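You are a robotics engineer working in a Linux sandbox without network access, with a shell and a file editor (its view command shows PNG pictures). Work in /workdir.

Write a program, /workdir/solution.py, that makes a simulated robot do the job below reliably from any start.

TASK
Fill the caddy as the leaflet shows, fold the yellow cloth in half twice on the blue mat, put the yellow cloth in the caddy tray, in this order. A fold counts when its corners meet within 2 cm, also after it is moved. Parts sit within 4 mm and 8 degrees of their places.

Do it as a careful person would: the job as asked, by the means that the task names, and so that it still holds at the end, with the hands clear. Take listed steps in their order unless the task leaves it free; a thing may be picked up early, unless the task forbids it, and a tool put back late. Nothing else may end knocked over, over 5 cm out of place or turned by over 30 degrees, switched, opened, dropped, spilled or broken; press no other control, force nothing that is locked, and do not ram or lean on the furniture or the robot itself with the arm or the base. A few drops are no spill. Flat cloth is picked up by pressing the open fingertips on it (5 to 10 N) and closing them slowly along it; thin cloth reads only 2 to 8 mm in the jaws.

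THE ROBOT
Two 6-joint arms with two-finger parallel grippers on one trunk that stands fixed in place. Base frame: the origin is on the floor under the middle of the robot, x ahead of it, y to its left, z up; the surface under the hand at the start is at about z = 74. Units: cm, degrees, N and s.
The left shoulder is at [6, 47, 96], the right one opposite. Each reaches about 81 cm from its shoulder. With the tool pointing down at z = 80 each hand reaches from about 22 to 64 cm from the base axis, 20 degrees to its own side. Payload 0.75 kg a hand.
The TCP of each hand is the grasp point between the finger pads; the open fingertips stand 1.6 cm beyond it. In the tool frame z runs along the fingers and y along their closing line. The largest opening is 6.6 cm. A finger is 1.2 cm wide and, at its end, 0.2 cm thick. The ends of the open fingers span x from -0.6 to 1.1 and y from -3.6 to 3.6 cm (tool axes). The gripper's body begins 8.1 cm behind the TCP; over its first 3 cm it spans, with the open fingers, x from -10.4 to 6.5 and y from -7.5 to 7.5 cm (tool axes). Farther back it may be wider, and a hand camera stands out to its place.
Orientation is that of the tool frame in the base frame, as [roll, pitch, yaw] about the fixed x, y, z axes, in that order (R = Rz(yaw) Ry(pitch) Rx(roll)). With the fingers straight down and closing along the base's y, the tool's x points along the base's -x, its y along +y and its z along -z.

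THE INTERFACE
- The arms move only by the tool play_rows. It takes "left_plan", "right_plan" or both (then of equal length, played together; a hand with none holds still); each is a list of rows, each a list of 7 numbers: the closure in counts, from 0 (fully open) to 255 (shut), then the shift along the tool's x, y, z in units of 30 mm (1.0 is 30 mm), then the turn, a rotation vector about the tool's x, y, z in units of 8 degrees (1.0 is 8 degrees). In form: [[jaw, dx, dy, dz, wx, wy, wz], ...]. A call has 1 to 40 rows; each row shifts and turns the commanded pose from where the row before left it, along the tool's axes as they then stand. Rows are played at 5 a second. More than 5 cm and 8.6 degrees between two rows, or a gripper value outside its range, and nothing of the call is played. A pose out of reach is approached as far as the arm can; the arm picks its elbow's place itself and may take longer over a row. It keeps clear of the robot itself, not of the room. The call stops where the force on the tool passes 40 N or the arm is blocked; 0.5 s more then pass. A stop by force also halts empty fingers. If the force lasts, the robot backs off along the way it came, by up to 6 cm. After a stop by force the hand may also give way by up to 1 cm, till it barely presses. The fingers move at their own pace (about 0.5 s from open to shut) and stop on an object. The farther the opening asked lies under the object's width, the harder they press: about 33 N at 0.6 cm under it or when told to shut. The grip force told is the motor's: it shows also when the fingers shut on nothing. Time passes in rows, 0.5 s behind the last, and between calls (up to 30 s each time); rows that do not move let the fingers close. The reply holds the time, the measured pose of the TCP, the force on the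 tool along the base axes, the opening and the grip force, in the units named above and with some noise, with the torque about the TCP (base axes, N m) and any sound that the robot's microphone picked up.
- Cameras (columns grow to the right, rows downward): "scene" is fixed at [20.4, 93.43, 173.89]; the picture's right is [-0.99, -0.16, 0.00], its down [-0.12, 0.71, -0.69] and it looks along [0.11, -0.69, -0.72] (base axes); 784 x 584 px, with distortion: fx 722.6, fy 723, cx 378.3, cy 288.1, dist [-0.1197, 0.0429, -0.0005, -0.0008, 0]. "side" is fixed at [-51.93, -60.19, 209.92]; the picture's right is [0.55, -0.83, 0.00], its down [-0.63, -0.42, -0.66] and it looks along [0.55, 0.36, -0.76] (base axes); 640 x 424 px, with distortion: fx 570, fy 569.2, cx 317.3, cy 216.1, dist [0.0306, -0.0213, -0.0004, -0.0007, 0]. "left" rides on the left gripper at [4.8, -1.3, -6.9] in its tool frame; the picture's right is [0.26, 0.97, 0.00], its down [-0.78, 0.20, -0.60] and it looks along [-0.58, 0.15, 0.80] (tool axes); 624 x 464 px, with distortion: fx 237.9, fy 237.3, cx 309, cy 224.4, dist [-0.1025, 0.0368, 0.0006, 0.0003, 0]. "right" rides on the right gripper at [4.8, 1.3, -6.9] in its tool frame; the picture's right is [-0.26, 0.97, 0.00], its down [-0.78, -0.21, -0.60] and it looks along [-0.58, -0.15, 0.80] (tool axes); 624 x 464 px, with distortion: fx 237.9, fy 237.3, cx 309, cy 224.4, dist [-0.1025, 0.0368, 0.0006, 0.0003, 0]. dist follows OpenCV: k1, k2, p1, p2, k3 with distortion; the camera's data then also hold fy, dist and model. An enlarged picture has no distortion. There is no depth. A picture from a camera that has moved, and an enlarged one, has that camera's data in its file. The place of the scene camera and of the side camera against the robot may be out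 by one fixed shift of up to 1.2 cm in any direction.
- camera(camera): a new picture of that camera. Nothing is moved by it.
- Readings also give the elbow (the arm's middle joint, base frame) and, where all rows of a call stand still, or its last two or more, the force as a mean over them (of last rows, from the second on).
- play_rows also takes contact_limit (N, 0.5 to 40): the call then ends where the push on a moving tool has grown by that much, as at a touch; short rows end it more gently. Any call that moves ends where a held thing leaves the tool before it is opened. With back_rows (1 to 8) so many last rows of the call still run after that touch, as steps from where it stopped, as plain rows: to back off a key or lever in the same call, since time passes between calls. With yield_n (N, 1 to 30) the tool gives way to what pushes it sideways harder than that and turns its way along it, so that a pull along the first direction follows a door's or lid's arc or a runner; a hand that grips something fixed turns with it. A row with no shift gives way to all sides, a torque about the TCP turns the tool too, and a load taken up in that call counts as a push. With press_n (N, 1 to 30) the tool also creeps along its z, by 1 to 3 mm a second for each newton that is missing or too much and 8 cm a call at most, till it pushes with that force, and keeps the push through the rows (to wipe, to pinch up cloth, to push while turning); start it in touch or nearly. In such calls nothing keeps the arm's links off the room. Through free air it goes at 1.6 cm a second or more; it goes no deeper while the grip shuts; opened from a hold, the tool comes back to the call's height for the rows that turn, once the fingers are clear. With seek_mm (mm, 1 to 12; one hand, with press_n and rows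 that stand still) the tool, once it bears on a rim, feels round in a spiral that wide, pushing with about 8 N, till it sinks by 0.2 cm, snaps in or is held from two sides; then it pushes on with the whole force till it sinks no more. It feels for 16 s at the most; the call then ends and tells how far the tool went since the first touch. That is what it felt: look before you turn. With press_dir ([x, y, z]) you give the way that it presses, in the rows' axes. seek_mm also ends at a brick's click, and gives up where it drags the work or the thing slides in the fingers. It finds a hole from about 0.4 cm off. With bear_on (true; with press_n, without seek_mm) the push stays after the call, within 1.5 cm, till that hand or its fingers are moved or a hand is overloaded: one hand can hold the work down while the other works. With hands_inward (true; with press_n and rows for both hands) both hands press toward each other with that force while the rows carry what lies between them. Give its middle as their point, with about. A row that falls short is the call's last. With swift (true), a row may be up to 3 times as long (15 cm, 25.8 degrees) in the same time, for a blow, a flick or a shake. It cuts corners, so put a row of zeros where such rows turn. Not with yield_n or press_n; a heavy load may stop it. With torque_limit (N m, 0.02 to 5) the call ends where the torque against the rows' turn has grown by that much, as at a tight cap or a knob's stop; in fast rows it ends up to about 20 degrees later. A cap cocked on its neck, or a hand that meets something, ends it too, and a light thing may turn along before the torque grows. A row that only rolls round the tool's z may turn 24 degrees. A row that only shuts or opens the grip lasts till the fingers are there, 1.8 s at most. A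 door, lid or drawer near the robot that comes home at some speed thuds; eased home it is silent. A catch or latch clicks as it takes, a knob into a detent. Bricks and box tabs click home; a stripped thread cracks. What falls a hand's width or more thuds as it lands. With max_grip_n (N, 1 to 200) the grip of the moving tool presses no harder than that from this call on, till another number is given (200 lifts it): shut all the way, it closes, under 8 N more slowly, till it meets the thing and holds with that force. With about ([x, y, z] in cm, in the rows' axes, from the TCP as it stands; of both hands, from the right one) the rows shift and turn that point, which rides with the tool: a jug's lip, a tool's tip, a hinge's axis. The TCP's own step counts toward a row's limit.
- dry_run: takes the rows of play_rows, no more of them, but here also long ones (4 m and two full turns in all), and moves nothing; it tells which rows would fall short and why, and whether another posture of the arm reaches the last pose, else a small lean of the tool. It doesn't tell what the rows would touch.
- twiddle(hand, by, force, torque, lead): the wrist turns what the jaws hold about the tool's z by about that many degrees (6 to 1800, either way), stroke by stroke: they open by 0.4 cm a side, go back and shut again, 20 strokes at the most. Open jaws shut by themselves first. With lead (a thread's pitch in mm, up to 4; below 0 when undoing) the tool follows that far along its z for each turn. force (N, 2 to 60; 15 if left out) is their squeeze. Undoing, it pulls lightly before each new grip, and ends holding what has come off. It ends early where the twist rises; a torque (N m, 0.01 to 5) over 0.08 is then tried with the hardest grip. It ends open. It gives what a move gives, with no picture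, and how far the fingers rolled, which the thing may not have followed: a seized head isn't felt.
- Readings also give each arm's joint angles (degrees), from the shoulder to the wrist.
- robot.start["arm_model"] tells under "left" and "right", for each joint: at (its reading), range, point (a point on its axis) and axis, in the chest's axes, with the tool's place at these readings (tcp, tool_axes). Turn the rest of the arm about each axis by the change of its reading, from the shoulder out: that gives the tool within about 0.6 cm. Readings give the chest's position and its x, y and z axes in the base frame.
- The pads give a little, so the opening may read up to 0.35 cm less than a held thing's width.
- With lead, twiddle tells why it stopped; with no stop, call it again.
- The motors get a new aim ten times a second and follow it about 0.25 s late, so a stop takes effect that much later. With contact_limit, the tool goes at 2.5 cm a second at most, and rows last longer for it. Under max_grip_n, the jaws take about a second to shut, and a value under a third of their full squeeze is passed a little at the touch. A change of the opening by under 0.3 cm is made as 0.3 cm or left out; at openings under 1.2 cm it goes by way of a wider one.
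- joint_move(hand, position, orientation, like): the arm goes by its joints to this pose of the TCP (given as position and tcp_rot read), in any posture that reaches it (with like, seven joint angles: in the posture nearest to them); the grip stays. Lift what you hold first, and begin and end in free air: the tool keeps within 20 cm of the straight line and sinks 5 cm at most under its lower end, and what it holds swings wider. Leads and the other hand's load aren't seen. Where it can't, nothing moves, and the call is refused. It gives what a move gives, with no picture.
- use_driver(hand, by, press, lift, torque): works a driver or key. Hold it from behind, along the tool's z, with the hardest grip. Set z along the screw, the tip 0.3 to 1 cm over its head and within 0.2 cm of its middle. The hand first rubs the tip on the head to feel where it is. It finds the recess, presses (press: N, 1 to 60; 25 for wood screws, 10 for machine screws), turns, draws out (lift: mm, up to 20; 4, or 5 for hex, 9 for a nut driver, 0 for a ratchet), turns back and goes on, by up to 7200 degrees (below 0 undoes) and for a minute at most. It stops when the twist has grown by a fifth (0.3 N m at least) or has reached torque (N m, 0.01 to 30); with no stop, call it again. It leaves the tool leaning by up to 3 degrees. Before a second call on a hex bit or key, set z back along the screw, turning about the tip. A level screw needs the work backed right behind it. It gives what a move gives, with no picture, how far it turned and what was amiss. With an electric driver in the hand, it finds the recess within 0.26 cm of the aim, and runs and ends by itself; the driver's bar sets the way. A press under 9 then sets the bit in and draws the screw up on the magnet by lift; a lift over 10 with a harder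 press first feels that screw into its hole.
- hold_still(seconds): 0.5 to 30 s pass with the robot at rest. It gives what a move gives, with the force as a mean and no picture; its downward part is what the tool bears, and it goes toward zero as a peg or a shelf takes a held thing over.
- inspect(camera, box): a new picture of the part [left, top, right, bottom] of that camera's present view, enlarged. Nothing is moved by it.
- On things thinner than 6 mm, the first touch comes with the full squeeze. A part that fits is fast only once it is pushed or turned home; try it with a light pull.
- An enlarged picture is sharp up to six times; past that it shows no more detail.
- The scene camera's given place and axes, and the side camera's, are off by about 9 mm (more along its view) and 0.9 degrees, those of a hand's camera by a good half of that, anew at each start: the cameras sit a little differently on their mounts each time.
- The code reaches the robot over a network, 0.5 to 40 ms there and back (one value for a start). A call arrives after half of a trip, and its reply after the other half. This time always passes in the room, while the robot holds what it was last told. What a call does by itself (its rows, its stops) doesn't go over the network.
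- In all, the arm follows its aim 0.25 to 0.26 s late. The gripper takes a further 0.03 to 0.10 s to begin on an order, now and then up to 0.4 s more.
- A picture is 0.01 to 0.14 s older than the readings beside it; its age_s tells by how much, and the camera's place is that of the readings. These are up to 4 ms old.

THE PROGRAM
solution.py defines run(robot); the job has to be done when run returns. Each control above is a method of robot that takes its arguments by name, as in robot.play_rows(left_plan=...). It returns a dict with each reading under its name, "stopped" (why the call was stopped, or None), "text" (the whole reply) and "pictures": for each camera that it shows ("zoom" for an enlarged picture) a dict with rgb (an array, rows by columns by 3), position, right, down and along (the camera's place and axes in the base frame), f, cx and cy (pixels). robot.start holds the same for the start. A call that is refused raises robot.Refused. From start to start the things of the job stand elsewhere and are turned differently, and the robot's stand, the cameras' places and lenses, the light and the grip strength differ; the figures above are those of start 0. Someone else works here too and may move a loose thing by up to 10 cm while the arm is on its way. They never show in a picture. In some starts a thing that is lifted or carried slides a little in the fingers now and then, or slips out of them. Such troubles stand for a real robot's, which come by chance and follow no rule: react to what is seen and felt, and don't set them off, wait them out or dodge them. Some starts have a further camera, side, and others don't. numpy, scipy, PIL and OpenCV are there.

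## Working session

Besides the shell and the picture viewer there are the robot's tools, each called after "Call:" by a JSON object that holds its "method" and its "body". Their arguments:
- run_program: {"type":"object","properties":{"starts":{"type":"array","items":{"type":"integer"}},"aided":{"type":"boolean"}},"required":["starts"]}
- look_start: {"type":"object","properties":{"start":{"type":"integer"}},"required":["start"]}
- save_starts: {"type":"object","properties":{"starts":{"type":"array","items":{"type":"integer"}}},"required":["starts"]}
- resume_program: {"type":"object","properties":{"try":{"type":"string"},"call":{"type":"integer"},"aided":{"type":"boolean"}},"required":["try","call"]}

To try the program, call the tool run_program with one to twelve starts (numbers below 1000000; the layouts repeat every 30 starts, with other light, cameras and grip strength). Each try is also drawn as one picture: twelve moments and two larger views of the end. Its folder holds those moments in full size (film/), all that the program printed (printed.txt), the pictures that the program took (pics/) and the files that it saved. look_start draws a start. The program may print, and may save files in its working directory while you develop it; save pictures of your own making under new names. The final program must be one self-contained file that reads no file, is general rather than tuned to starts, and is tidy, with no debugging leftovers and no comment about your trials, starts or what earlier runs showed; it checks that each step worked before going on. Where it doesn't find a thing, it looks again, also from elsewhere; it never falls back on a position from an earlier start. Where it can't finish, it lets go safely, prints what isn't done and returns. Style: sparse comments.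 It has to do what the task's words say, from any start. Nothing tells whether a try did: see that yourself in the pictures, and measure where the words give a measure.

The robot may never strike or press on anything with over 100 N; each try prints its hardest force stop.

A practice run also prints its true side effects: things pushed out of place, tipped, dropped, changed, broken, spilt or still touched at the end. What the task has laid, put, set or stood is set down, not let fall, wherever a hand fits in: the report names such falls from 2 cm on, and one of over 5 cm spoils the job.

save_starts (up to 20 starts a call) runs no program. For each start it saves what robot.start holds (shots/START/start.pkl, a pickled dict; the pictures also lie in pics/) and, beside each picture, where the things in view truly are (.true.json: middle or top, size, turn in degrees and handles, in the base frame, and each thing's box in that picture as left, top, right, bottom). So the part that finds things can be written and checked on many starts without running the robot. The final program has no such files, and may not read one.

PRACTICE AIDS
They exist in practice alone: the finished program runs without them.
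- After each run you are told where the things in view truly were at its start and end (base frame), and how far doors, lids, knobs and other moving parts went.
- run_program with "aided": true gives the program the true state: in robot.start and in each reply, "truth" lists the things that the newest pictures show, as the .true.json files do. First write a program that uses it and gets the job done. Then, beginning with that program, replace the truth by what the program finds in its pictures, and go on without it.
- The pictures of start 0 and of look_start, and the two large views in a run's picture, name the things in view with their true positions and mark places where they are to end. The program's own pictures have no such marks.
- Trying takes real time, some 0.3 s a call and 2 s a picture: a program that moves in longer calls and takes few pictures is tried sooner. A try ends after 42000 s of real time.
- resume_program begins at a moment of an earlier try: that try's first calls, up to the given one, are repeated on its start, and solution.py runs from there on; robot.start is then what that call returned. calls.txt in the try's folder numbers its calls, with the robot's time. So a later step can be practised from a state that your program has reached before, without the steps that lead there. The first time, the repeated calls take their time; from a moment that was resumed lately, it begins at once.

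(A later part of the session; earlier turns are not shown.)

```bash
cd /workdir && wc -l src/*.py && cat src/p7_fold.py
```

```text
  321 src/p1_core.py
  114 src/p2_view.py
  271 src/p3_survey.py
  119 src/p4_items.py
   78 src/p4b_table.py
  255 src/p5_caddy.py
  238 src/p6_cloth.py
  505 src/p7_fold.py
 1901 total


# ---------------------------------------------------------------- folding

def bending(hang):
    """Distances and elevations from an edge that bend a cloth over it this far below the grip."""
    free = np.hypot(hang + 3, 9), 90 + bearing(np.array([hang + 3, 9]))
    return [free, *[(hang, elevation) for elevation in (90, 65, 40, 20, 40, 65, 90)], free]


class Folding:
    """The bench is where both hands can spread the cloth: x runs away from its near right corner, y to the left."""

    def __init__(self, table):
        self.table, self.left, self.right = table, table.left, table.right
        left, right = self.left, self.right
        self.bench = self.choose_place(
            (CLOTH, CLOTH), [(right, (0, 0), 67), (right, (15, -12), 63), (right, (21, 0), 77),
                             (left, (25, 16), 70), (left, (9, 15), 58)], [(-11, 0), (-10, CLOTH)])
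        self.yaw = self.bench[2]
        self.ahead, self.across = heading(self.yaw), heading(self.yaw + 90)
        self.tried, self.fresh = [], True

    def choose_place(self, size, reaches, overhangs, least_yaw=-15):
        """Where a cloth of this size had best have its near right corner.

        Reaches are points that an arm must get to, each with its greatest distance from the shoulder.
        Overhangs are points that must stay in front of the robot's stand.
        """
        mat, caddy, options = self.table.mat, self.table.caddy, []
        spots = grid(mat[:2] - np.divide(size, 2), 22, 1.0).reshape(-1, 1, 2)
        for yaw in range(least_yaw, 22, 3):
            def at(points):
                return spots + placed(np.array([0, 0, yaw]), points)

            rim = at([(x, y) for x in np.linspace(0, size[0], 5) for y in (0, size[1])])
            off_mat = outside(mat, MAT_SIZE, rim)
            beyond = np.hstack([norm(at([point]) - arm.shoulder[:2]) - most for arm, point, most in reaches])
            lacking = np.hstack([beyond, 24 - norm(rim - self.left.shoulder[:2]), STAND_FRONT - at(overhangs)[..., 0],
                                 2 - outside(caddy, CADDY_SIZE, rim), 4 - outside(caddy, CADDY_SIZE, spots),
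                                 -MAT_SIZE[1] / 2 - local(mat, rim)[..., 1]])
            cost = (20 * np.maximum(lacking, 0).sum(-1) + 0.6 * np.maximum(off_mat + 2, 0).sum(-1)
                    + 0.12 * (np.maximum(beyond + 8, 0) ** 2).sum(-1))
            options.append((cost.min(), *spots[cost.argmin(), 0], yaw))
        return np.array(min(options)[1:])

    def at(self, x, y, z=0):
        return placed(self.bench, [x, y, MAT_TOP + z])

    def clear(self, arm, tool, room=2):
        """The pose, raised until the hand is clear of what stands on the table."""
        options = (shifted(tool, z=z) for z in range(16))
        return next((t for t in options if self.table.room(arm, t, hand_points(2.5)) > room), tool)

    def stand_by(self):
        arm, rest = self.right, pose((32, -28), 97, 40)
        if norm(arm.pose[:3] - rest[:3]) > 4:
            arm.move(raised(arm.pose, CLEAR - 4), raised(shifted(arm.pose, -6 * arm.outward(arm.pose)), CLEAR))
            arm.swing(rest)

    def peer(self, arm, point, distance, turn=0):
        """Look at the point from as nearly straight above as the arm can."""
        ahead = arm.outward(point)
        point = point[:2] - 0.1 * distance * heading(bearing(ahead) + turn)
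        stances = [facing(at_height(point, TABLE), distance, bearing(ahead) + turn, tilt * ahead)
                   for tilt in range(-10, 61, 5)]
        stance = next((s for s in stances if arm.reaches(s, 58)), within_reach(arm, stances[4]))
        arm.opening = arm.OPEN
        sweep({arm: [raised(arm.pose, min(stance[2], CLEAR)), self.clear(arm, stance)]}, 4)
        return look(arm)

    def close_up(self, point, way, tilt=35):
        """An enlarged picture of the point, looking this way at a slant."""
        arm, point = self.left, at_height(point, MAT_TOP + 0.5)
        arm.opening = arm.OPEN
        stance = self.clear(arm, within_reach(arm, facing(point, 24, way, tilt * heading(way))))
        sweep({arm: [raised(arm.pose, stance[2]), stance]}, 4)
        return magnify(look(arm), point, 6)

    def find_cloth(self, near, distance=44):
        self.stand_by()
        views, patch = [], None
        for turn, elsewhere in ((0, (14, 14)), (50, (14, -10)), (-50, (14, 38)), (0, None)):
            views.append(self.peer(self.left, near, distance, turn))
            try:
                patch = Patch(views, near)
            except Trouble:
                near = elsewhere and self.at(*elsewhere)
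                continue
            if patch.bare.mean() > 0.97:
                break
            near = (patch.middle + patch.rim[~patch.bare].mean(0)) / 2
        if patch is None:
            raise Trouble("the cloth was not found")
        return patch

    def pinches(self, arm, point, ridges, count=1):
        """The best poses with both fingertips on the point, closing about square to a ridge, with their cost."""
        options = [((turn / 10) ** 2 + (tilt / 40) ** 2 + (heading(ridge) @ arm.outward(point) < -0.3), ridge + turn, tilt)
                   for ridge in ridges for turn in range(-40, 41, 8) for tilt in range(-44, 49, 4)]
        for room in (1, -0.3):
            found = []
            for cost, yaw, tilt in sorted(options):
                tool = tilted(at_height(point, MAT_TOP), yaw, tilt)
                if (len(found) < count and arm.stretch(tool) < 60 and arm.reaches(tool, 57.5 + abs(tilt) / 18)
                        and min(self.table.room(arm, shifted(tool, z=z), hand_points(5)) for z in (0, 6)) > room):
                    found.append((cost, tool))
            if found:
                return found
        raise Trouble(f"the {arm.name} hand does not reach the cloth")

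    def pinch_pair(self, aims):
        """For each arm's point and ridge, a pose that leaves room for the other hand."""
        right, left = self.right, self.left
        first, second = (self.pinches(arm, *aims[arm], 60) for arm in (right, left))
        trees = [KDTree(hand_cloud(right, tool)) for _, tool in first]
        clouds = [np.concatenate([hand_cloud(left, shifted(tool, z=z)) for z in (0, 4, 8)]) for _, tool in second]
        for _, i, j in sorted((a[0] + b[0], i, j) for i, a in enumerate(first) for j, b in enumerate(second)):
            if trees[i].query(clouds[j], distance_upper_bound=2.5)[0].min() > 2.5:
                return {right: first[i][1], left: second[j][1]}
        raise Trouble("there is no room for both hands")

    def reaching(self, arm, point, spin, tilt):
        """The pose with the fingertips on the point and about this tilt, or None."""
        tools = (tilted(at_height(point, MAT_TOP), spin, t) for t in sorted(range(5, 49, 2), key=lambda t: abs(t - tilt)))
        return next((t for t in tools if arm.reaches(t, 59.5) and self.table.room(arm, t, hand_points(4.5)) > 0.3), None)

    def approach(self, tools):
        """Bring the hands over these poses, the left one first."""
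        left, right = self.left, self.right
        if left in tools:
            sweep({left: [raised(left.pose, TABLE + 8), shifted(tools[left], z=7)]}, 4, wait=0)
        else:
            park(left)
        if right in tools:
            right.swing(shifted(tools[right], -8 * right.outward(tools[right]), 13))
            sweep({right: [shifted(tools[right], z=7)]}, wait=0)

    def carry(self, span, *stops, step=4.5, leans=(15, 15), over=None):
        """Move both hands, this far apart, through stops (x, z) over the bench or another place."""
        left, right = self.left, self.right
        over = np.r_[self.at(0, min((CLOTH - span) / 2, 3))[:2], self.yaw] if over is None else over
        across = heading(over[2] + 90)
        rights = [self.clear(right, dangling(right, placed(over, [x, 0, MAT_TOP + z]), over[2] + 90, leans[0] * across))
                  for x, z in stops]
        lefts = [dangling(left, backed(shifted(tool, span * across), -TIP)[:3], over[2] - 90, -leans[1] * across)
                 for tool in rights]
        sweep({right: rights, left: lefts}, step)

    def over_stand(self, span, *stops, **options):
        """Carry through stops (distance, elevation) from the front edge of the robot's own stand."""
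        stops = [(0, STAND_TOP - MAT_TOP) + distance * heading(180 - elevation) for distance, elevation in stops]
        self.carry(span, *stops, over=np.array([STAND_FRONT, -span / 2, 0]), **options)

    def straighten(self, span, hang, **options):
        """A hanging edge keeps the curl of lying and would tuck under. Bending it over an edge takes that out."""
        self.over_stand(span, *bending(hang), **options)

    def put_down(self):
        """Lay whatever the hands hold on the mat and draw them back."""
        holders = [arm for arm in (self.right, self.left) if arm.opening == 0]
        if self.right not in holders:
            self.stand_by()
        elif self.left not in holders:
            park(self.left)
        span = min(norm(fingertips(self.left) - fingertips(self.right)) - 1, 24) if len(holders) == 2 else 12
        if holders:
            high = max(fingertips(arm)[2] for arm in holders) - MAT_TOP
            stops = (18, max(high, 16)), (28, max(high - 8, 16)), (24, min(high, 25)), (12, 11), (1, 3)
            try:
                sweep({arm: [self.clear(arm, dangling(arm, self.at(x, 3 + span * (arm is self.left), z),
                                                      self.yaw - 60 * arm.side)) for x, z in stops]
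                       for arm in holders}, 4.5)
            finally:
                release(*holders)
            self.stand_by()

    def take_rim(self, patch):
        """The left hand pinches the cloth where it sticks out farthest."""
        left, rim = self.left, patch.rim[::3]
        cost = (sum(norm(rim - spot) < 4 for spot in self.tried[-2:]) + ~patch.bare[::3] - norm(rim - patch.middle) / 50
                + 3 * (outside(self.table.caddy, CADDY_SIZE, rim) < 6) + 3 * (norm(rim - left.shoulder[:2]) > 66)
                + 3 * (rim[:, 0] < STAND_FRONT + 10) + 2 * (outside(self.table.mat, MAT_SIZE, rim) > 3))
        spot = rim[cost.argmin()]
        self.tried.append(spot)
        inward = patch.inward(spot)
        tool = self.pinches(left, spot + 3.5 * inward, bearing(inward) + np.arange(0, 360, 90))[0][1]
        sweep({left: [shifted(tool, z=12)]}, 4, wait=0)
        pinch({left: tool}, (3.5, 4.5, 6))

    def find_tip(self, holder, taker, near, way, back, heights):
        views = []
        for turn, z in zip((18, -18, 0), heights):
            around = way - turn * taker.side
            aim = around + 8 * taker.side
            tool = pose(near[:2] - back * heading(around), z + 0.17 * back, aim, 80 * heading(aim))
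            taker.swing(self.clear(taker, tool))
            views.append(look(taker))
        return lowest_corner(views, fingertips(holder))

    def take_tip(self, holder, taker):
        """One hand lets the cloth hang and the other takes its lowest corner. Gives the length between them."""
        def aloft(arm, y):
            point = np.array([38.0, y * arm.side, 126.0])
            return dangling(arm, point, bearing(arm.outward(point)))

        if taker.opening == 0:
            sweep({holder: [aloft(holder, 7)], taker: [aloft(taker, 7)]}, 4, wait=0)
            taker.jaws(taker.OPEN)
            sweep({taker: [aloft(taker, 24)]}, 4, wait=0)
        else:
            sweep({holder: [dangling(holder, fingertips(holder) + [0, 0, 28], holder.pose[5]), aloft(holder, 7)]},
                  4, wait=0)
        top = backed(aloft(holder, 7), -TIP)[:3]
        way = bearing(taker.outward(top)) - 42 * taker.side
        taker.opening = taker.OPEN
        tip = self.find_tip(holder, taker, top, way, 21, (95, 92, 89))
        mark('length', None, length=norm(tip - top))  # dev
        turn = wrap(way + 180 - bearing(tip - top))
        turn -= np.clip(turn, -40, 40)
        goal = top + [0, 0, 95 - tip[2]]
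        if goal[2] < 110:
            raise Trouble("the cloth hangs in a bundle")
        sweep({holder: [dangling(holder, goal, holder.pose[5] + turn)]}, wait=2)
        grasp = self.find_tip(holder, taker, goal + rot([0, 0, turn]) @ (tip - top), way, 13, (94.5, 93, 91))
        mark('tip', None, tip=grasp)  # dev
        if not 88 < grasp[2] < goal[2] - 13 or not taker.reaches(level(grasp, way), 60):
            raise Trouble("the hanging corner is out of reach")
        sweep({taker: [level(grasp, way, 7), level(grasp, way, -0.5)]}, 2)
        taker.settle(level(grasp, way, -0.5), 0.4, 2, height=0.3)
        taker.jaws(0, rows=4)
        mark('caught', taker, gap=10 * taker.gap)  # dev
        return norm(fingertips(holder) - grasp)

    def take_diagonal(self):
        """Pass the cloth from hand to hand until they hold opposite corners."""
        holder, taker = self.left, self.right
        for count in range(5):
            length = self.take_tip(holder, taker)
            if count and length > 1.12 * CLOTH:
                return length
            holder, taker = taker, holder
        raise Trouble("the cloth does not hang open")

    def lay_triangle(self, span):
        """Draw the two free corners open over an edge, and lay them down one on the other."""
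        self.over_stand(span - 6, (30, 120))
        self.over_stand(span, (19, 115), (17, 60), (28, 12))
        mark('combed')  # dev
        self.over_stand(span, (33, 60), (31, 100))
        self.carry(span, (27, 26), (20, 20), (4, 5), (1, 3), over=np.r_[self.at(0, 2)[:2], self.yaw])
        release(self.left)

    def open_triangle(self):
        """The left hand takes only the upper of the two corners and turns it up like a page."""
        left, anchor = self.left, fingertips(self.right)
        patch = Patch([self.peer(left, self.at(15, 19), 36)], self.at(14, 14))
        apex = patch.rim[patch.rim @ self.ahead > (patch.rim @ self.ahead).max() - 4]
        spot = apex.mean(0) - P['apex'] * self.ahead
        mark('trail', left, spot=spot, wide=np.ptp(apex @ self.across), far=norm(spot - anchor[:2]))  # dev
        if np.ptp(apex @ self.across) > 16 or norm(spot - anchor[:2]) < CLOTH - 11:
            raise Trouble("no corner trails behind")
        tool = self.pinches(left, spot, [self.yaw + P['ridge']])[0][1]
        sweep({left: [shifted(tool, z=12)]}, 4, wait=0)
        pinch({left: tool}, (2.8, 3.1, 3.4, 3.8, 4.2))
        edge = fingertips(left) - anchor
        sweep({left: [dangling(left, anchor + rot(at_height(-angle * self.across, 0)) @ edge, tool[5])
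                      for angle in (30, 60, 90)]})
        mark('paged', left)  # dev

    def spread(self):
        """Hang the cloth from both hands and draw it away over the mat, so that its free corners lie near."""
        span = min(norm(fingertips(self.left) - fingertips(self.right)), CLOTH - 5)
        sweep({arm: [dangling(arm, at_height(fingertips(arm), 91), arm.pose[5])] for arm in (self.left, self.right)},
              4, wait=0)
        self.carry(span - 1, (8, 31))
        self.straighten(span, 19.3)
        self.carry(span, (-4, 31))
        mark('hung')  # dev
        self.carry(span, (-3, 28), (4, 24.5), (12, 17), (21, 7), (P['end'], 2))
        release(self.left, self.right, way=3 * self.ahead)

    def turn_over(self, outline):
        """Scoop up the near corners and spread the cloth anew, so that the far ones hang out."""
        tips = {self.right: outline.tips[0], self.left: outline.tips[3]}
        tools = self.pinch_pair({arm: (tip + P['scoop'] * heading(outline.yaw - 45 * arm.side),
                                       [outline.yaw - (90 + P['angle']) * arm.side]) for arm, tip in tips.items()})
        self.approach(tools)
        pinch({self.right: tools[self.right]}, (5, 6.6))
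        tip = Patch([look(self.left)], tips[self.left]).farthest(heading(outline.yaw + 135), tips[self.left], 5)
        pinch({self.left: shifted(tools[self.left], tip - tips[self.left])}, (5, 6.6))
        self.spread()

    def pass_crease(self, place):
        """The left hand pinches the middle line's right end and passes it on. Gives the cloth's new place."""
        left, right = self.left, self.right
        way, across = place[2] + 90, heading(place[2] + 90)
        spot = placed(place, [CREASE, 5.5])
        options = ((shift, tilted(at_height(spot - (2.6 + shift) * across, MAT_TOP + 3.7), way, tilt))
                   for shift in range(12) for tilt in range(40, 61, 5))
        shift, grip = next(((s, t) for s, t in options if right.reaches(t, 59)), (None, None))
        tools = {left: self.reaching(left, spot, way - 180, 6)}
        if grip is None or tools[left] is None:
            raise Trouble("the hands do not reach the cloth")
        self.approach(tools)
        pinch(tools, [4.5])
        offer = tilted(at_height(spot - shift * across, MAT_TOP + 5), way - 180, 35)
        sweep({left: [shifted(tools[left], z=5), offer]}, 1.5)
        grip[:3] += left.pose[:3] - offer[:3]
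        right.opening = 5
        right.swing(shifted(grip, -9 * across, 10))
        sweep({right: [shifted(grip, -3 * across, 4), grip]}, 1.5)
        right.settle(grip, 0.25, 3, height=0.3)
        right.jaws(0, rows=4)
        mark('passed', right, gap=[10 * right.gap, 10 * left.gap], shift=shift, tilt=norm(grip[3:5]))  # dev
        check_hold(right)
        left.jaws(2.5)
        sweep({left: [backed(left.pose, 8)], right: [self.clear(right, shifted(grip, z=-2), 0.8)]}, 2)
        near = placed(place, [6, CLOTH - 5 - shift])
        patch = Patch([self.peer(left, near, 28)], near)
        corner = patch.corner(heading(way + 45))
        mark('edge', None, corner=corner.point, yaw=bearing(corner.inward) + 45)  # dev
        way = (bearing(corner.inward) + 135 + bearing(corner.point - fingertips(right)[:2]) - 25) / 2
        return np.r_[corner.point - CLOTH * heading(way), way - 90]

    def first_fold(self, place):
        """Lift the cloth by both ends of its middle line, so that its halves hang together, and lay them down.

        The right hand keeps its hold. Gives the place of the strip.
        """
        arms = right, left = self.right, self.left
        tools = {right: self.reaching(right, placed(place, [CREASE, 2.7]), place[2] + 90, 45)}
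        if tools[right] is None:
            tools, place = {}, self.pass_crease(place)
        tools[left] = self.reaching(left, placed(place, [CREASE, CLOTH - 3]), place[2] - 90, 25)
        if tools[left] is None:
            raise Trouble("the left hand does not reach the cloth")
        self.approach(tools)
        pinch(tools, [4.5])
        sweep({arm: [shifted(arm.pose, z=MAT_TOP + 15 - fingertips(arm)[2])] for arm in arms}, 2)
        span, leans = CLOTH - 5.9, [norm(arm.pose[3:5]) for arm in arms]
        mark('hung1', None, span=norm(fingertips(left) - fingertips(right)), leans=leans)  # dev
        self.straighten(span, 7.5, leans=leans)
        strip = self.choose_place((CLOTH / 2, CLOTH), [(right, (12.5, 3), 76), (left, (-12.5, -12.5), 56)], [(-13.5, -9)], -30)
        self.carry(span, (-10.5, 16), (-7.5, 13), (-1.5, 10), (5.5, 4.5), (9.5, 2), (12.5, 1.5),
                   step=3, leans=leans, over=np.r_[placed(strip, [0, 3]), strip[2]])
        check_hold(left, right)
        release(left, way=3 * heading(strip[2]))
        near = placed(strip, [5, 11])
        patch = Patch([self.peer(left, near, 34)], near)
        corners = [patch.corner(heading(strip[2] + turn)) for turn in (-135, 135, 45)]
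        tip, far_tip, end = (corner.point for corner in corners)
        strip = np.r_[tip, bearing(far_tip - tip) - 90]
        sizes = local(strip, fingertips(right))[0] + 2, local(strip, end)[0], norm(far_tip - tip) / 2
        mark('strip', None, sizes=sizes, blunt=[c.blunt for c in corners], tip=tip, far=far_tip)  # dev
        if np.abs(np.subtract(sizes, CLOTH / 2)).max() > P['even']:
            raise Trouble("the first fold is not even")
        return strip

    def take_corners(self, strip):
        """The left hand humps up the strip's two right corners, slips a finger under them and holds them flat."""
        left, right, yaw = self.left, self.right, strip[2]

        def beneath(depth, z=0):
            tool = flat_hold(at_height(strip[:2] + depth * heading(yaw + 45), MAT_TOP + 0.25 + z), yaw + 90, 0)
            return np.r_[(pose_frame(tool) @ [0, 2, 0, 1])[:3], tool[3:]]

        if not left.reaches(beneath(-1), 60.3) or self.table.room(left, beneath(-1), hand_points(4)) < -0.5:
            raise Trouble("the left hand does not reach the strip's corners")
        aside = rolled(at_height(fingertips(right), MAT_TOP + 2.5), yaw + 90, 25, 45)
        sweep({right: [self.clear(right, reachable(right, aside), 0.8)]})
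        tools = {left: reachable(left, tilted(placed(strip, [3.9, 3.9, MAT_TOP + 0.2]), yaw + 45, -30))}
        for _ in range(2):
            self.approach(tools)
            touch(tools, left.OPEN, 6)
            press({left: rocking(left, slope(left)) + stroke(left, (0, 0), 2.2, 5)}, 6)
            left.move(shifted(left.pose, z=0.6), wait=1)
            left.opening = 4
            sweep({left: [shifted(left.pose, z=5), beneath(-1, 6), beneath(-1, 1)]})
            left.settle(beneath(-1), 0.25, 3, height=0.15)
            mark('before', left)  # dev
            sweep({left: [beneath(1.9)]}, 0.8)
            mark('under', left)  # dev
            left.jaws(0, rows=5)
            mark('shut', left, gap=10 * left.gap)  # dev
            if left.gap > 0.15:
                return
            left.jaws(4)
            sweep({left: [beneath(-1)]})
        raise Trouble("the left hand does not hold both corners")

    def holding_end(self, corner, way, pitch):
        """Both hands' poses at the strip's end, with its corners here."""
        left, right = self.left, self.right
        panel = rot([0, 0, way]) @ rot([0, pitch, 0])
        roll = np.interp(pitch, (0, 90), (25, 80))
        axes = rot([0, 0, way]) @ rot([0, min(pitch, 110), 0]) @ rot([roll, 0, 0]) @ rot([0, 135, 0])
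        grips = corner + panel @ [3.6, -13.2, 0], corner + panel @ [1.8, -1.8, 0]
        tool = self.clear(right, reachable(right, backed(frame_pose(frame(grips[0], axes)), TIP)), 0.8)
        short = at_height(backed(tool, -TIP)[:3] - grips[0], 0)
        return tool, reachable(left, flat_hold(grips[1] + short, way, pitch))

    def carry_end(self, stops, step):
        rights, lefts = zip(*[self.holding_end(*stop) for stop in stops])
        sweep({self.right: rights, self.left: lefts}, step)
        check_hold(self.left, self.right)

    def second_fold(self, strip):
        """Lift the strip by its end, lay its other half down pointing ahead, and turn the end over onto it."""
        left, right = self.left, self.right
        self.take_corners(strip)
        place = self.choose_place((CLOTH / 2, CLOTH / 2), [(right, (12, 1.5), 71), (left, (25, 25), 62)], [(-10, 0), (-10, 15)])
        start, top, yaw = fingertips(right)[:2], placed(place, [7, -1.5]), place[2]
        stops = []
        for share, z, turned, pitch in ((0.2, 9, 0, 25), (0.5, 18, 0.15, 55), (0.8, 27, 0.45, 80), (1, 33, 0.8, 90)):
            way = (1 - turned) * (strip[2] + 90) + turned * yaw
            grip = start + share * (top - start) - 5 * np.sin(np.pi * share) * right.outward(top)
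            stops.append((at_height(grip + 13.2 * heading(way + 90), MAT_TOP + z), way, pitch))
        self.carry_end(stops + [(placed(place, [16, 12, MAT_TOP + 32]), yaw, 90)], 3)
        mark('hung2', None)  # dev
        self.carry_end([(placed(place, [x, y, MAT_TOP + z]), yaw, pitch) for x, y, z, pitch in
                        ((12, 12, 28, 90), (6, 12, 24, 90), (1, 13, 18.5, 90), (-1, 14, 16, 90), (4, 14.7, 15, 115))], 3.5)
        target = placed(place, [CLOTH / 2, CLOTH / 2])
        corner = Patch([look(left)], target).corner(heading(yaw + 45), target, 8)
        mark('laid', None, corner=corner.point, off=local(np.r_[target, yaw], corner.point), blunt=corner.blunt, turn=wrap(bearing(corner.inward) + 135 - yaw))  # dev
        if corner.blunt > P['blunt']:
            raise Trouble("the strip's free end does not lie flat")
        target = np.r_[corner.point, yaw + 0.7 * np.clip(wrap(bearing(corner.inward) + 135 - yaw), -20, 20)]
        self.carry_end([(placed(target, [x, -0.5, MAT_TOP + z]), target[2], pitch) for x, z, pitch in
                        ((-5.5, 12, 130), (-2, 8, 150), (-0.8, 4.2, 170), (-0.9, 1.5, 180))], 2)
        mark('down', left)  # dev
        left.opening = right.opening = 1.5
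        sweep({arm: [arm.pose] * 2 for arm in (left, right)})
        sweep({right: [reachable(right, shifted(right.pose, 1.5 * heading(yaw - 45), 1.5)),
                       shifted(right.pose, -3 * right.outward(right.pose), 9)],
               left: [reachable(left, shifted(left.pose, out * heading(yaw + 45), z)) for out, z in ((3, 1), (3, 9))]}, 1.5)
        self.stand_by()
        near = placed(target, [-7, -7])
        outline = Patch([self.peer(left, near, 26)], near, MAT_TOP + 0.5).outline(target[2])
        mark('square', None, sides=outline.sides, lack=norm(outline.tips - outline.corners), yaw=outline.yaw, target=target)  # dev
        if np.abs(outline.sides - CLOTH / 2).max() > P['square']:
            raise Trouble("the second fold is not even")
        return np.r_[outline.corners.mean(0), outline.yaw]

    def store(self, square):
        """Pinch the folded cloth at its closed corner and draw it low over the wall, so that it trails into the tray."""
        right, caddy = self.right, self.table.caddy
        tray, spot = placed(caddy, [0, TRAY_ROW]), placed(square, [P['deep'] - CLOTH / 4] * 2)
        tools = {right: self.pinches(right, spot, [square[2] + 45])[0][1]}
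        self.approach(tools)
        pinch(tools, (6, 6.6))
        way = tray + 7 * heading(bearing(tray - spot) - 8) - spot
        askew, stops = wrap(bearing(way) - square[2] + 135), []
        for share, z in ((0, 4), (0.12, 6), (0.3, 6), (0.5, 5), (0.7, 3.5), (0.85, 2.3), (1, 1.2)):
            trailing = 2 * np.degrees(np.arctan(np.tan(np.radians(askew / 2)) * np.exp(-share * norm(way) / 12)))
            stops.append(self.clear(right, dangling(right, at_height(spot + share * way, TABLE + z),
                                                    tools[right][5] + askew - trailing, (1 - share) * tools[right][3:5]), 0.5))
        sweep({right: stops}, 1.5)
        check_hold(right)
        release(right)
        patch = Patch([self.peer(right, tray, 26)], tray, FLOOR + 0.7)
        over = outside(np.r_[tray, caddy[2]], TRAY_SIZE, patch.rim).max()
        mark('stored', None, over=over, area=patch.area, blunt=patch.corner(-way).blunt)  # dev
        if over > 0.5 or not 0.2 < patch.area / CLOTH ** 2 < 0.28:
            raise Trouble("the cloth does not lie folded in the tray")
        self.stand_by()

    def take_back(self):
        """Lift the cloth out of the tray and lay it on the mat."""
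        right, tray = self.right, placed(self.table.caddy, [0, TRAY_ROW])
        park(self.left)
        patch = Patch([self.peer(right, tray, 26)], tray, FLOOR + 0.7)
        spot = placed(self.table.caddy, np.clip(local(self.table.caddy, patch.middle) - 4, (-6, -8), (6, 0)))
        tool = shifted(self.pinches(right, spot, [bearing(right.outward(spot))])[0][1], z=0.7)
        sweep({right: [shifted(tool, z=10)]}, 4, wait=0)
        pinch({right: tool}, (3.4, 4.5, 6))
        sweep({right: [dangling(right, at_height(placed(self.table.caddy, [u, -7]), TABLE + z), tool[5])
                       for u, z in ((-7, 12), (-14, 22))]})

    def lay_flat(self):
        """Open the cloth until its near half lies quite flat. Gives the place of its near right corner."""
        patch = self.find_cloth(self.at(13, 14)[:2])
        if patch.area < 0.7 * CLOTH ** 2 or not self.fresh:
            self.take_rim(patch)
            self.lay_triangle(self.take_diagonal() - 1)
            self.open_triangle()
            self.spread()
            patch = self.find_cloth(self.at(11, 14)[:2])
        for count in range(5):
            outline = patch.outline(self.yaw)
            place, amiss = patch.near_half(outline)
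            mark('spread' if count == 0 else 'turned', None, amiss=amiss, place=place, sides=outline.sides, lack=norm(outline.tips - outline.corners), area=patch.area / 8.7)  # dev
            if count and amiss < P['flat']:
                return place
            if patch.area < 0.55 * CLOTH ** 2 or norm(outline.tips[0] - outline.tips[3]) < 18:
                break
            self.fresh = False
            self.turn_over(outline)
            self.fresh = True
            patch = self.find_cloth(self.at(11, 14)[:2])
        raise Trouble("the cloth does not lie flat")

    def fold_and_store(self):
        strip = self.first_fold(self.lay_flat())
        self.store(self.second_fold(strip))
```

```bash
cd /workdir && cat src/p6_cloth.py
```

```text
# ---------------------------------------------------------------- seeing and holding cloth

CLOTH = 29.5
CREASE = CLOTH / 2 + 0.3
TIP = 1.6

Corner = namedtuple("Corner", "point inward blunt")
# Its corners go round from the near right by the far right; tips are the rim's nearest points to them.
Outline = namedtuple("Outline", "corners tips sides yaw")


class Patch:
    """The cloth as it lies on the table, seen from above."""

    CELL = 0.15

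    def __init__(self, views, near, level=MAT_TOP + 0.3, grounds=("blue", "wood")):
        spots = grid(near, 45, self.CELL)
        yellow, ground = np.zeros((2,) + spots.shape[:2], bool)
        for view in views:
            pixels = view.project(at_height(spots, level))
            yellow |= sample(view.mask("yellow"), pixels) > 0.5
            ground |= sample(sum(map(view.mask, grounds)) > 0, pixels) > 0.5
        ground = cv2.morphologyEx(np.uint8(ground), cv2.MORPH_OPEN, disc(2)) > 0
        mask = ndimage.binary_fill_holes(largest(cv2.morphologyEx(np.uint8(yellow & ~ground), cv2.MORPH_CLOSE, disc(2))))
        self.points, self.area = spots[mask], mask.sum() * self.CELL ** 2
        if self.area < 15:
            raise Trouble("the cloth is not in view")
        columns, rows = cv2.findContours(np.uint8(mask), cv2.RETR_EXTERNAL, cv2.CHAIN_APPROX_NONE)[0][0][:, 0].T
        self.middle, self.rim = self.points.mean(0), spots[rows, columns]
        self.bare = cv2.dilate(np.uint8(ground), disc(5))[rows, columns] > 0
        self.tree = KDTree(self.points)

    def inward(self, point, radius=4):
        return unit(self.points[self.tree.query_ball_point(point, radius)].mean(0) - point)

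    def corner(self, way, near=None, span=np.inf):
        """Where the rim's sides meet. Blunt tells how unlike a square corner it is: 1 is 12 degrees or 0.6 cm amiss."""
        point = self.farthest(way, near, span)
        rim = np.roll(self.rim, -norm(self.rim - point).argmin(), 0) - point
        sides = [side[np.abs(np.maximum.accumulate(norm(side)) - 3.7) < 2] for side in (rim, rim[::-1])]
        if min(map(len, sides)) < 5:
            return Corner(point, -unit(way), np.inf)
        ways = np.array([unit((norm(side) - norm(side).mean()) @ side) for side in sides])
        normals = left_of(ways)
        vertex = np.linalg.lstsq(normals, [side.mean(0) @ n for side, n in zip(sides, normals)], rcond=None)[0]
        blunt = max(abs(np.degrees(np.arcsin(ways[0] @ ways[1]))) / 12, (norm(rim - vertex).min() - 0.2) / 0.6)
        if blunt > 1.5:
            return Corner(point, self.inward(point), blunt)
        return Corner(point + vertex, unit(ways.sum(0)), blunt)

    def farthest(self, way, near=None, span=np.inf):
        rim = self.rim if near is None else self.rim[self.bare & (norm(self.rim - near) < span)]
        if not len(rim):
            raise Trouble("the cloth's corner is not where it was")
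        return rim[rim @ unit(way) > (rim @ unit(way)).max() - 0.1].mean(0)

    def outline(self, yaw):
        """The four straight sides that fit the rim."""
        yaw += wrap(cv2.minAreaRect(np.float32(self.rim))[2] - yaw, 90)
        ends, lines = [self.farthest(heading(yaw + turn)) for turn in (-135, -45, 45, 135, -135)], []
        for start, end in zip(ends, ends[1:]):
            along, aside = local(np.r_[(start + end) / 2, bearing(end - start)], self.rim).T
            side = self.rim[(np.abs(along) < 0.4 * norm(end - start)) & (aside < 4)]
            line = cv2.fitLine(np.float32([start, *side, end]), cv2.DIST_HUBER, 0.3, 0.01, 0.01)[:, 0]
            lines.append(np.cross([*line[2:], 1], [*line[:2], 0]) * np.sign(line[:2] @ (end - start)))
        corners = np.cross(np.roll(lines, 1, 0), lines)
        corners = corners[:, :2] / np.maximum(corners[:, 2:], 0.01)
        tips = np.array([self.rim[norm(self.rim - corner).argmin()] for corner in corners])
        return Outline(corners, tips, norm(np.roll(corners, -1, 0) - corners), yaw)

    def near_half(self, outline):
        """The near right corner's place, and how far the near half's rim is from that of a flat cloth."""
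        right, left = outline.corners[[0, 3]]
        place = np.r_[right, bearing(left - right) - 90]
        rim = local(place, self.rim)
        x, y = rim[rim[:, 0] < CREASE + 2.5].T
        middle = np.percentile(y, (15, 85)).mean()
        off = np.minimum(np.abs(x), np.abs(np.abs(y - middle) - CLOTH / 2))
        place[:2] = placed(place, [0, middle - CLOTH / 2])
        return place, max(np.percentile(off, 98), *norm(outline.tips - outline.corners)[[0, 3]])


def largest(mask):
    labels, _ = ndimage.label(mask)
    return labels == 1 + np.bincount(labels.ravel(), minlength=2)[1:].argmax()


def lowest_corner(views, grip):
    """A point a little above the lowest one of the cloth that hangs from the grip."""
    heights = np.arange(max(grip[2] - 1.45 * CLOTH, RIM + 2), grip[2] - 0.3 * CLOTH, 0.3)
    spots = np.array([at_height(grid(grip, 13, 0.3), z) for z in heights])
    votes, fingers = np.zeros(spots.shape[:3]), np.all([view.mask("dark") for view in views], 0)
    for view in views:
        near = cv2.dilate(cv2.erode(np.uint8(view.mask("yellow")), disc(1)), disc(16))
        yellow = cv2.dilate(cv2.erode(near & view.mask("straw"), disc(1)), disc(3))
        votes += sample(np.maximum(yellow, 0.6 * fingers), view.project(spots))
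    hull = spots[largest(votes > 2.5)]
    if len(hull) < 300:
        raise Trouble("the hanging cloth's lowest corner was not seen")
    tip = np.median(hull[hull[:, 2] < hull[0, 2] + 0.1], 0)
    return tip + 2.0 * unit(hull[norm(hull - tip) < 3.5].mean(0) - tip)


def fingertips(arm):
    return (arm.tool @ [0, 0, TIP, 1])[:3]


def check_hold(*arms):
    for arm in arms:
        if arm.gap < 0.035:
            raise Trouble(f"the {arm.name} hand does not hold the cloth")


def hand_cloud(arm, tool):
    matrix, wrist = pose_frame(tool), backed(tool, arm.HAND)[:3]
    way = at_height(-arm.outward(wrist), 0.5)
    forearm = wrist + block((0, 12), (-3, 3), (-3, 3)) @ [way, at_height(left_of(way), 0), (0, 0, 1)]
    return np.concatenate([hand_points(arm.OPEN) @ matrix[:3, :3].T + matrix[:3, 3], forearm])


def dangling(arm, point, spin, lean=(0, 0)):
    """The pose with the fingertips at this point in the air, leaning farther out only where it must."""
    out = arm.outward(point)
    most = min(48 + 3 * (point[2] - TABLE), 90) - lean @ out
    for short in range(30):
        for tilt in sorted(np.arange(-40, max(most, 1), 3), key=abs):
            tool = backed(pose(point[:2] - short * out, point[2], spin, lean + tilt * out), TIP)
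            if arm.stretch(tool) < 60 and arm.reaches(tool, 57.5 + norm(tool[3:5]) / 18):
                return tool
    raise Trouble(f"the {arm.name} hand cannot hold the cloth there")


def reachable(arm, tool):
    return dangling(arm, backed(tool, -TIP)[:3], tool[5], tool[3:5])


def tilted(point, spin, tilt):
    """The pose with both fingertips at this point."""
    return backed(pose(point, point[2], spin, tilt * heading(spin)), TIP)


def level(point, way, back=0):
    """The pose with level fingers that point this way, at the point or so far short of it."""
    return backed(pose(point, point[2], way, 90 * heading(way)), back)


def rolled(point, yaw, roll=0, tilt=0):
    """The pose with the fingertips on the point and the wrist rolled to the right and tilted back."""
    axes = rot([0, 0, yaw]) @ rot([roll, 0, 0]) @ rot([0, -tilt, 0]) @ np.diag([-1, 1, -1])
    return backed(frame_pose(frame(point, axes)), TIP)


def flat_hold(point, way, pitch):
    """The left hand's pose on the corner of a strip that runs this way and whose end is pitched up."""
    axes = rot([0, 0, way]) @ rot([0, pitch, 0]) @ rot([0, 0, -45]) @ rot([0, 40 * (1 - pitch / 90), 0])
    return backed(frame_pose(frame(point, axes[:, [1, 2, 0]])), TIP)


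def sweep(stops, step=3.0, wait=1):
    """Move one or both hands through their stops, keeping time with each other."""
    legs = {arm: [arm.pose, *map(arm.unwound, poses)] for arm, poses in stops.items()}
    counts = row_count(np.diff(list(legs.values()), axis=1), step).max(0)
    paths = {arm: sum(map(arm.leg, poses, poses[1:], counts), []) for arm, poses in legs.items()}
    holders = [arm for arm in paths if arm.opening == 0 and arm.gap > 0.08]
    for _ in range(4):
        stopped = follow(paths, wait=wait)
        if not stopped and all(norm(arm.pose[:3] - path[-1][:3]) < 5 for arm, path in paths.items()):
            return
        check_hold(*holders)
        if "left the tool" not in (stopped or ""):
            mark('short', None, why=stopped, off=[arm.pose - path[-1] for arm, path in paths.items()])  # dev
            break
        done = sum(norm(np.array(path)[:, :3] - arm.pose[:3]) for arm, path in paths.items()).argmin()
        paths = {arm: path[done:] for arm, path in paths.items()}
    raise Trouble("a move was stopped")


def press(plans, force):
    """Play rows with the fingertips of one or both hands pressed down."""
    down = unit(-sum(arm.tool[2, :3] for arm in plans)).tolist()
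    reply = next(iter(plans)).robot.play_rows(
        **{f"{arm.name}_plan": rows for arm, rows in plans.items()}, press_n=force, press_dir=down)
    for arm in plans:
        arm.note(reply)
    if reply["stopped"] and "left the tool" not in reply["stopped"]:
        raise Trouble("a hand was stopped on the cloth")


def stroke(arm, way, opening, count):
    """Rows that take the hand this way along the table while its jaws go to the opening."""
    step, rows = np.r_[at_height(way, 0) @ arm.tool[:3, :3] / 3 / count, 0, 0, 0], []
    for arm.opening in np.linspace(arm.opening, opening, count + 1)[1:]:
        rows.append(arm.row(step))
    return rows + [arm.row()]


def rocking(arm, angle):
    return [arm.row((0, 0, 0, angle / 8, 0, 0)), arm.row()]


def slope(arm):
    """By how many degrees the fingertips are out of level."""
    return np.degrees(-arm.tool[2, 1] / arm.tool[2, 2])


def touch(tools, opening, force):
    for arm in tools:
        arm.opening = opening
    sweep({arm: [shifted(tool, z=1.5)] for arm, tool in tools.items()})
    for arm, tool in tools.items():
        arm.settle(shifted(tool, z=0.6), 0.2, 3, height=0.4)
    press({arm: [arm.row()] * 5 for arm in tools}, force)


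def pinch(tools, openings, force=8):
    """Pinch up cloth, from ever wider openings until it holds. A narrow one takes only the top layer."""
    for opening in openings:
        touch(tools, opening, force)
        mark('pressed', next(iter(tools)), aim=np.array([backed(t, -TIP)[:2] for t in tools.values()]))  # dev
        press({arm: rocking(arm, slope(arm)) + stroke(arm, (0, 0), 0, 6) for arm in tools}, force)
        follow({arm: [shifted(arm.pose, z=z) for z in (0, 0.7, 1.4, 2.2)] for arm in tools}, wait=1)
        mark('pinched', next(iter(tools)), opening=opening, gap=[10 * arm.gap for arm in tools])  # dev
        if all(arm.gap > 0.11 for arm in tools):
            return
    for arm in tools:
        arm.jaws(opening)
    raise Trouble("a hand does not get hold of the cloth")


def release(*arms, way=(0, 0)):
    for arm in arms:
        arm.opening = 2.5
    sweep({arm: [arm.pose] * 2 for arm in arms})
    follow({arm: [reachable(arm, shifted(arm.pose, np.multiply(way, min(z / 4, 1)), z)) for z in (2, 4, 7, 11)]
            for arm in arms})
```

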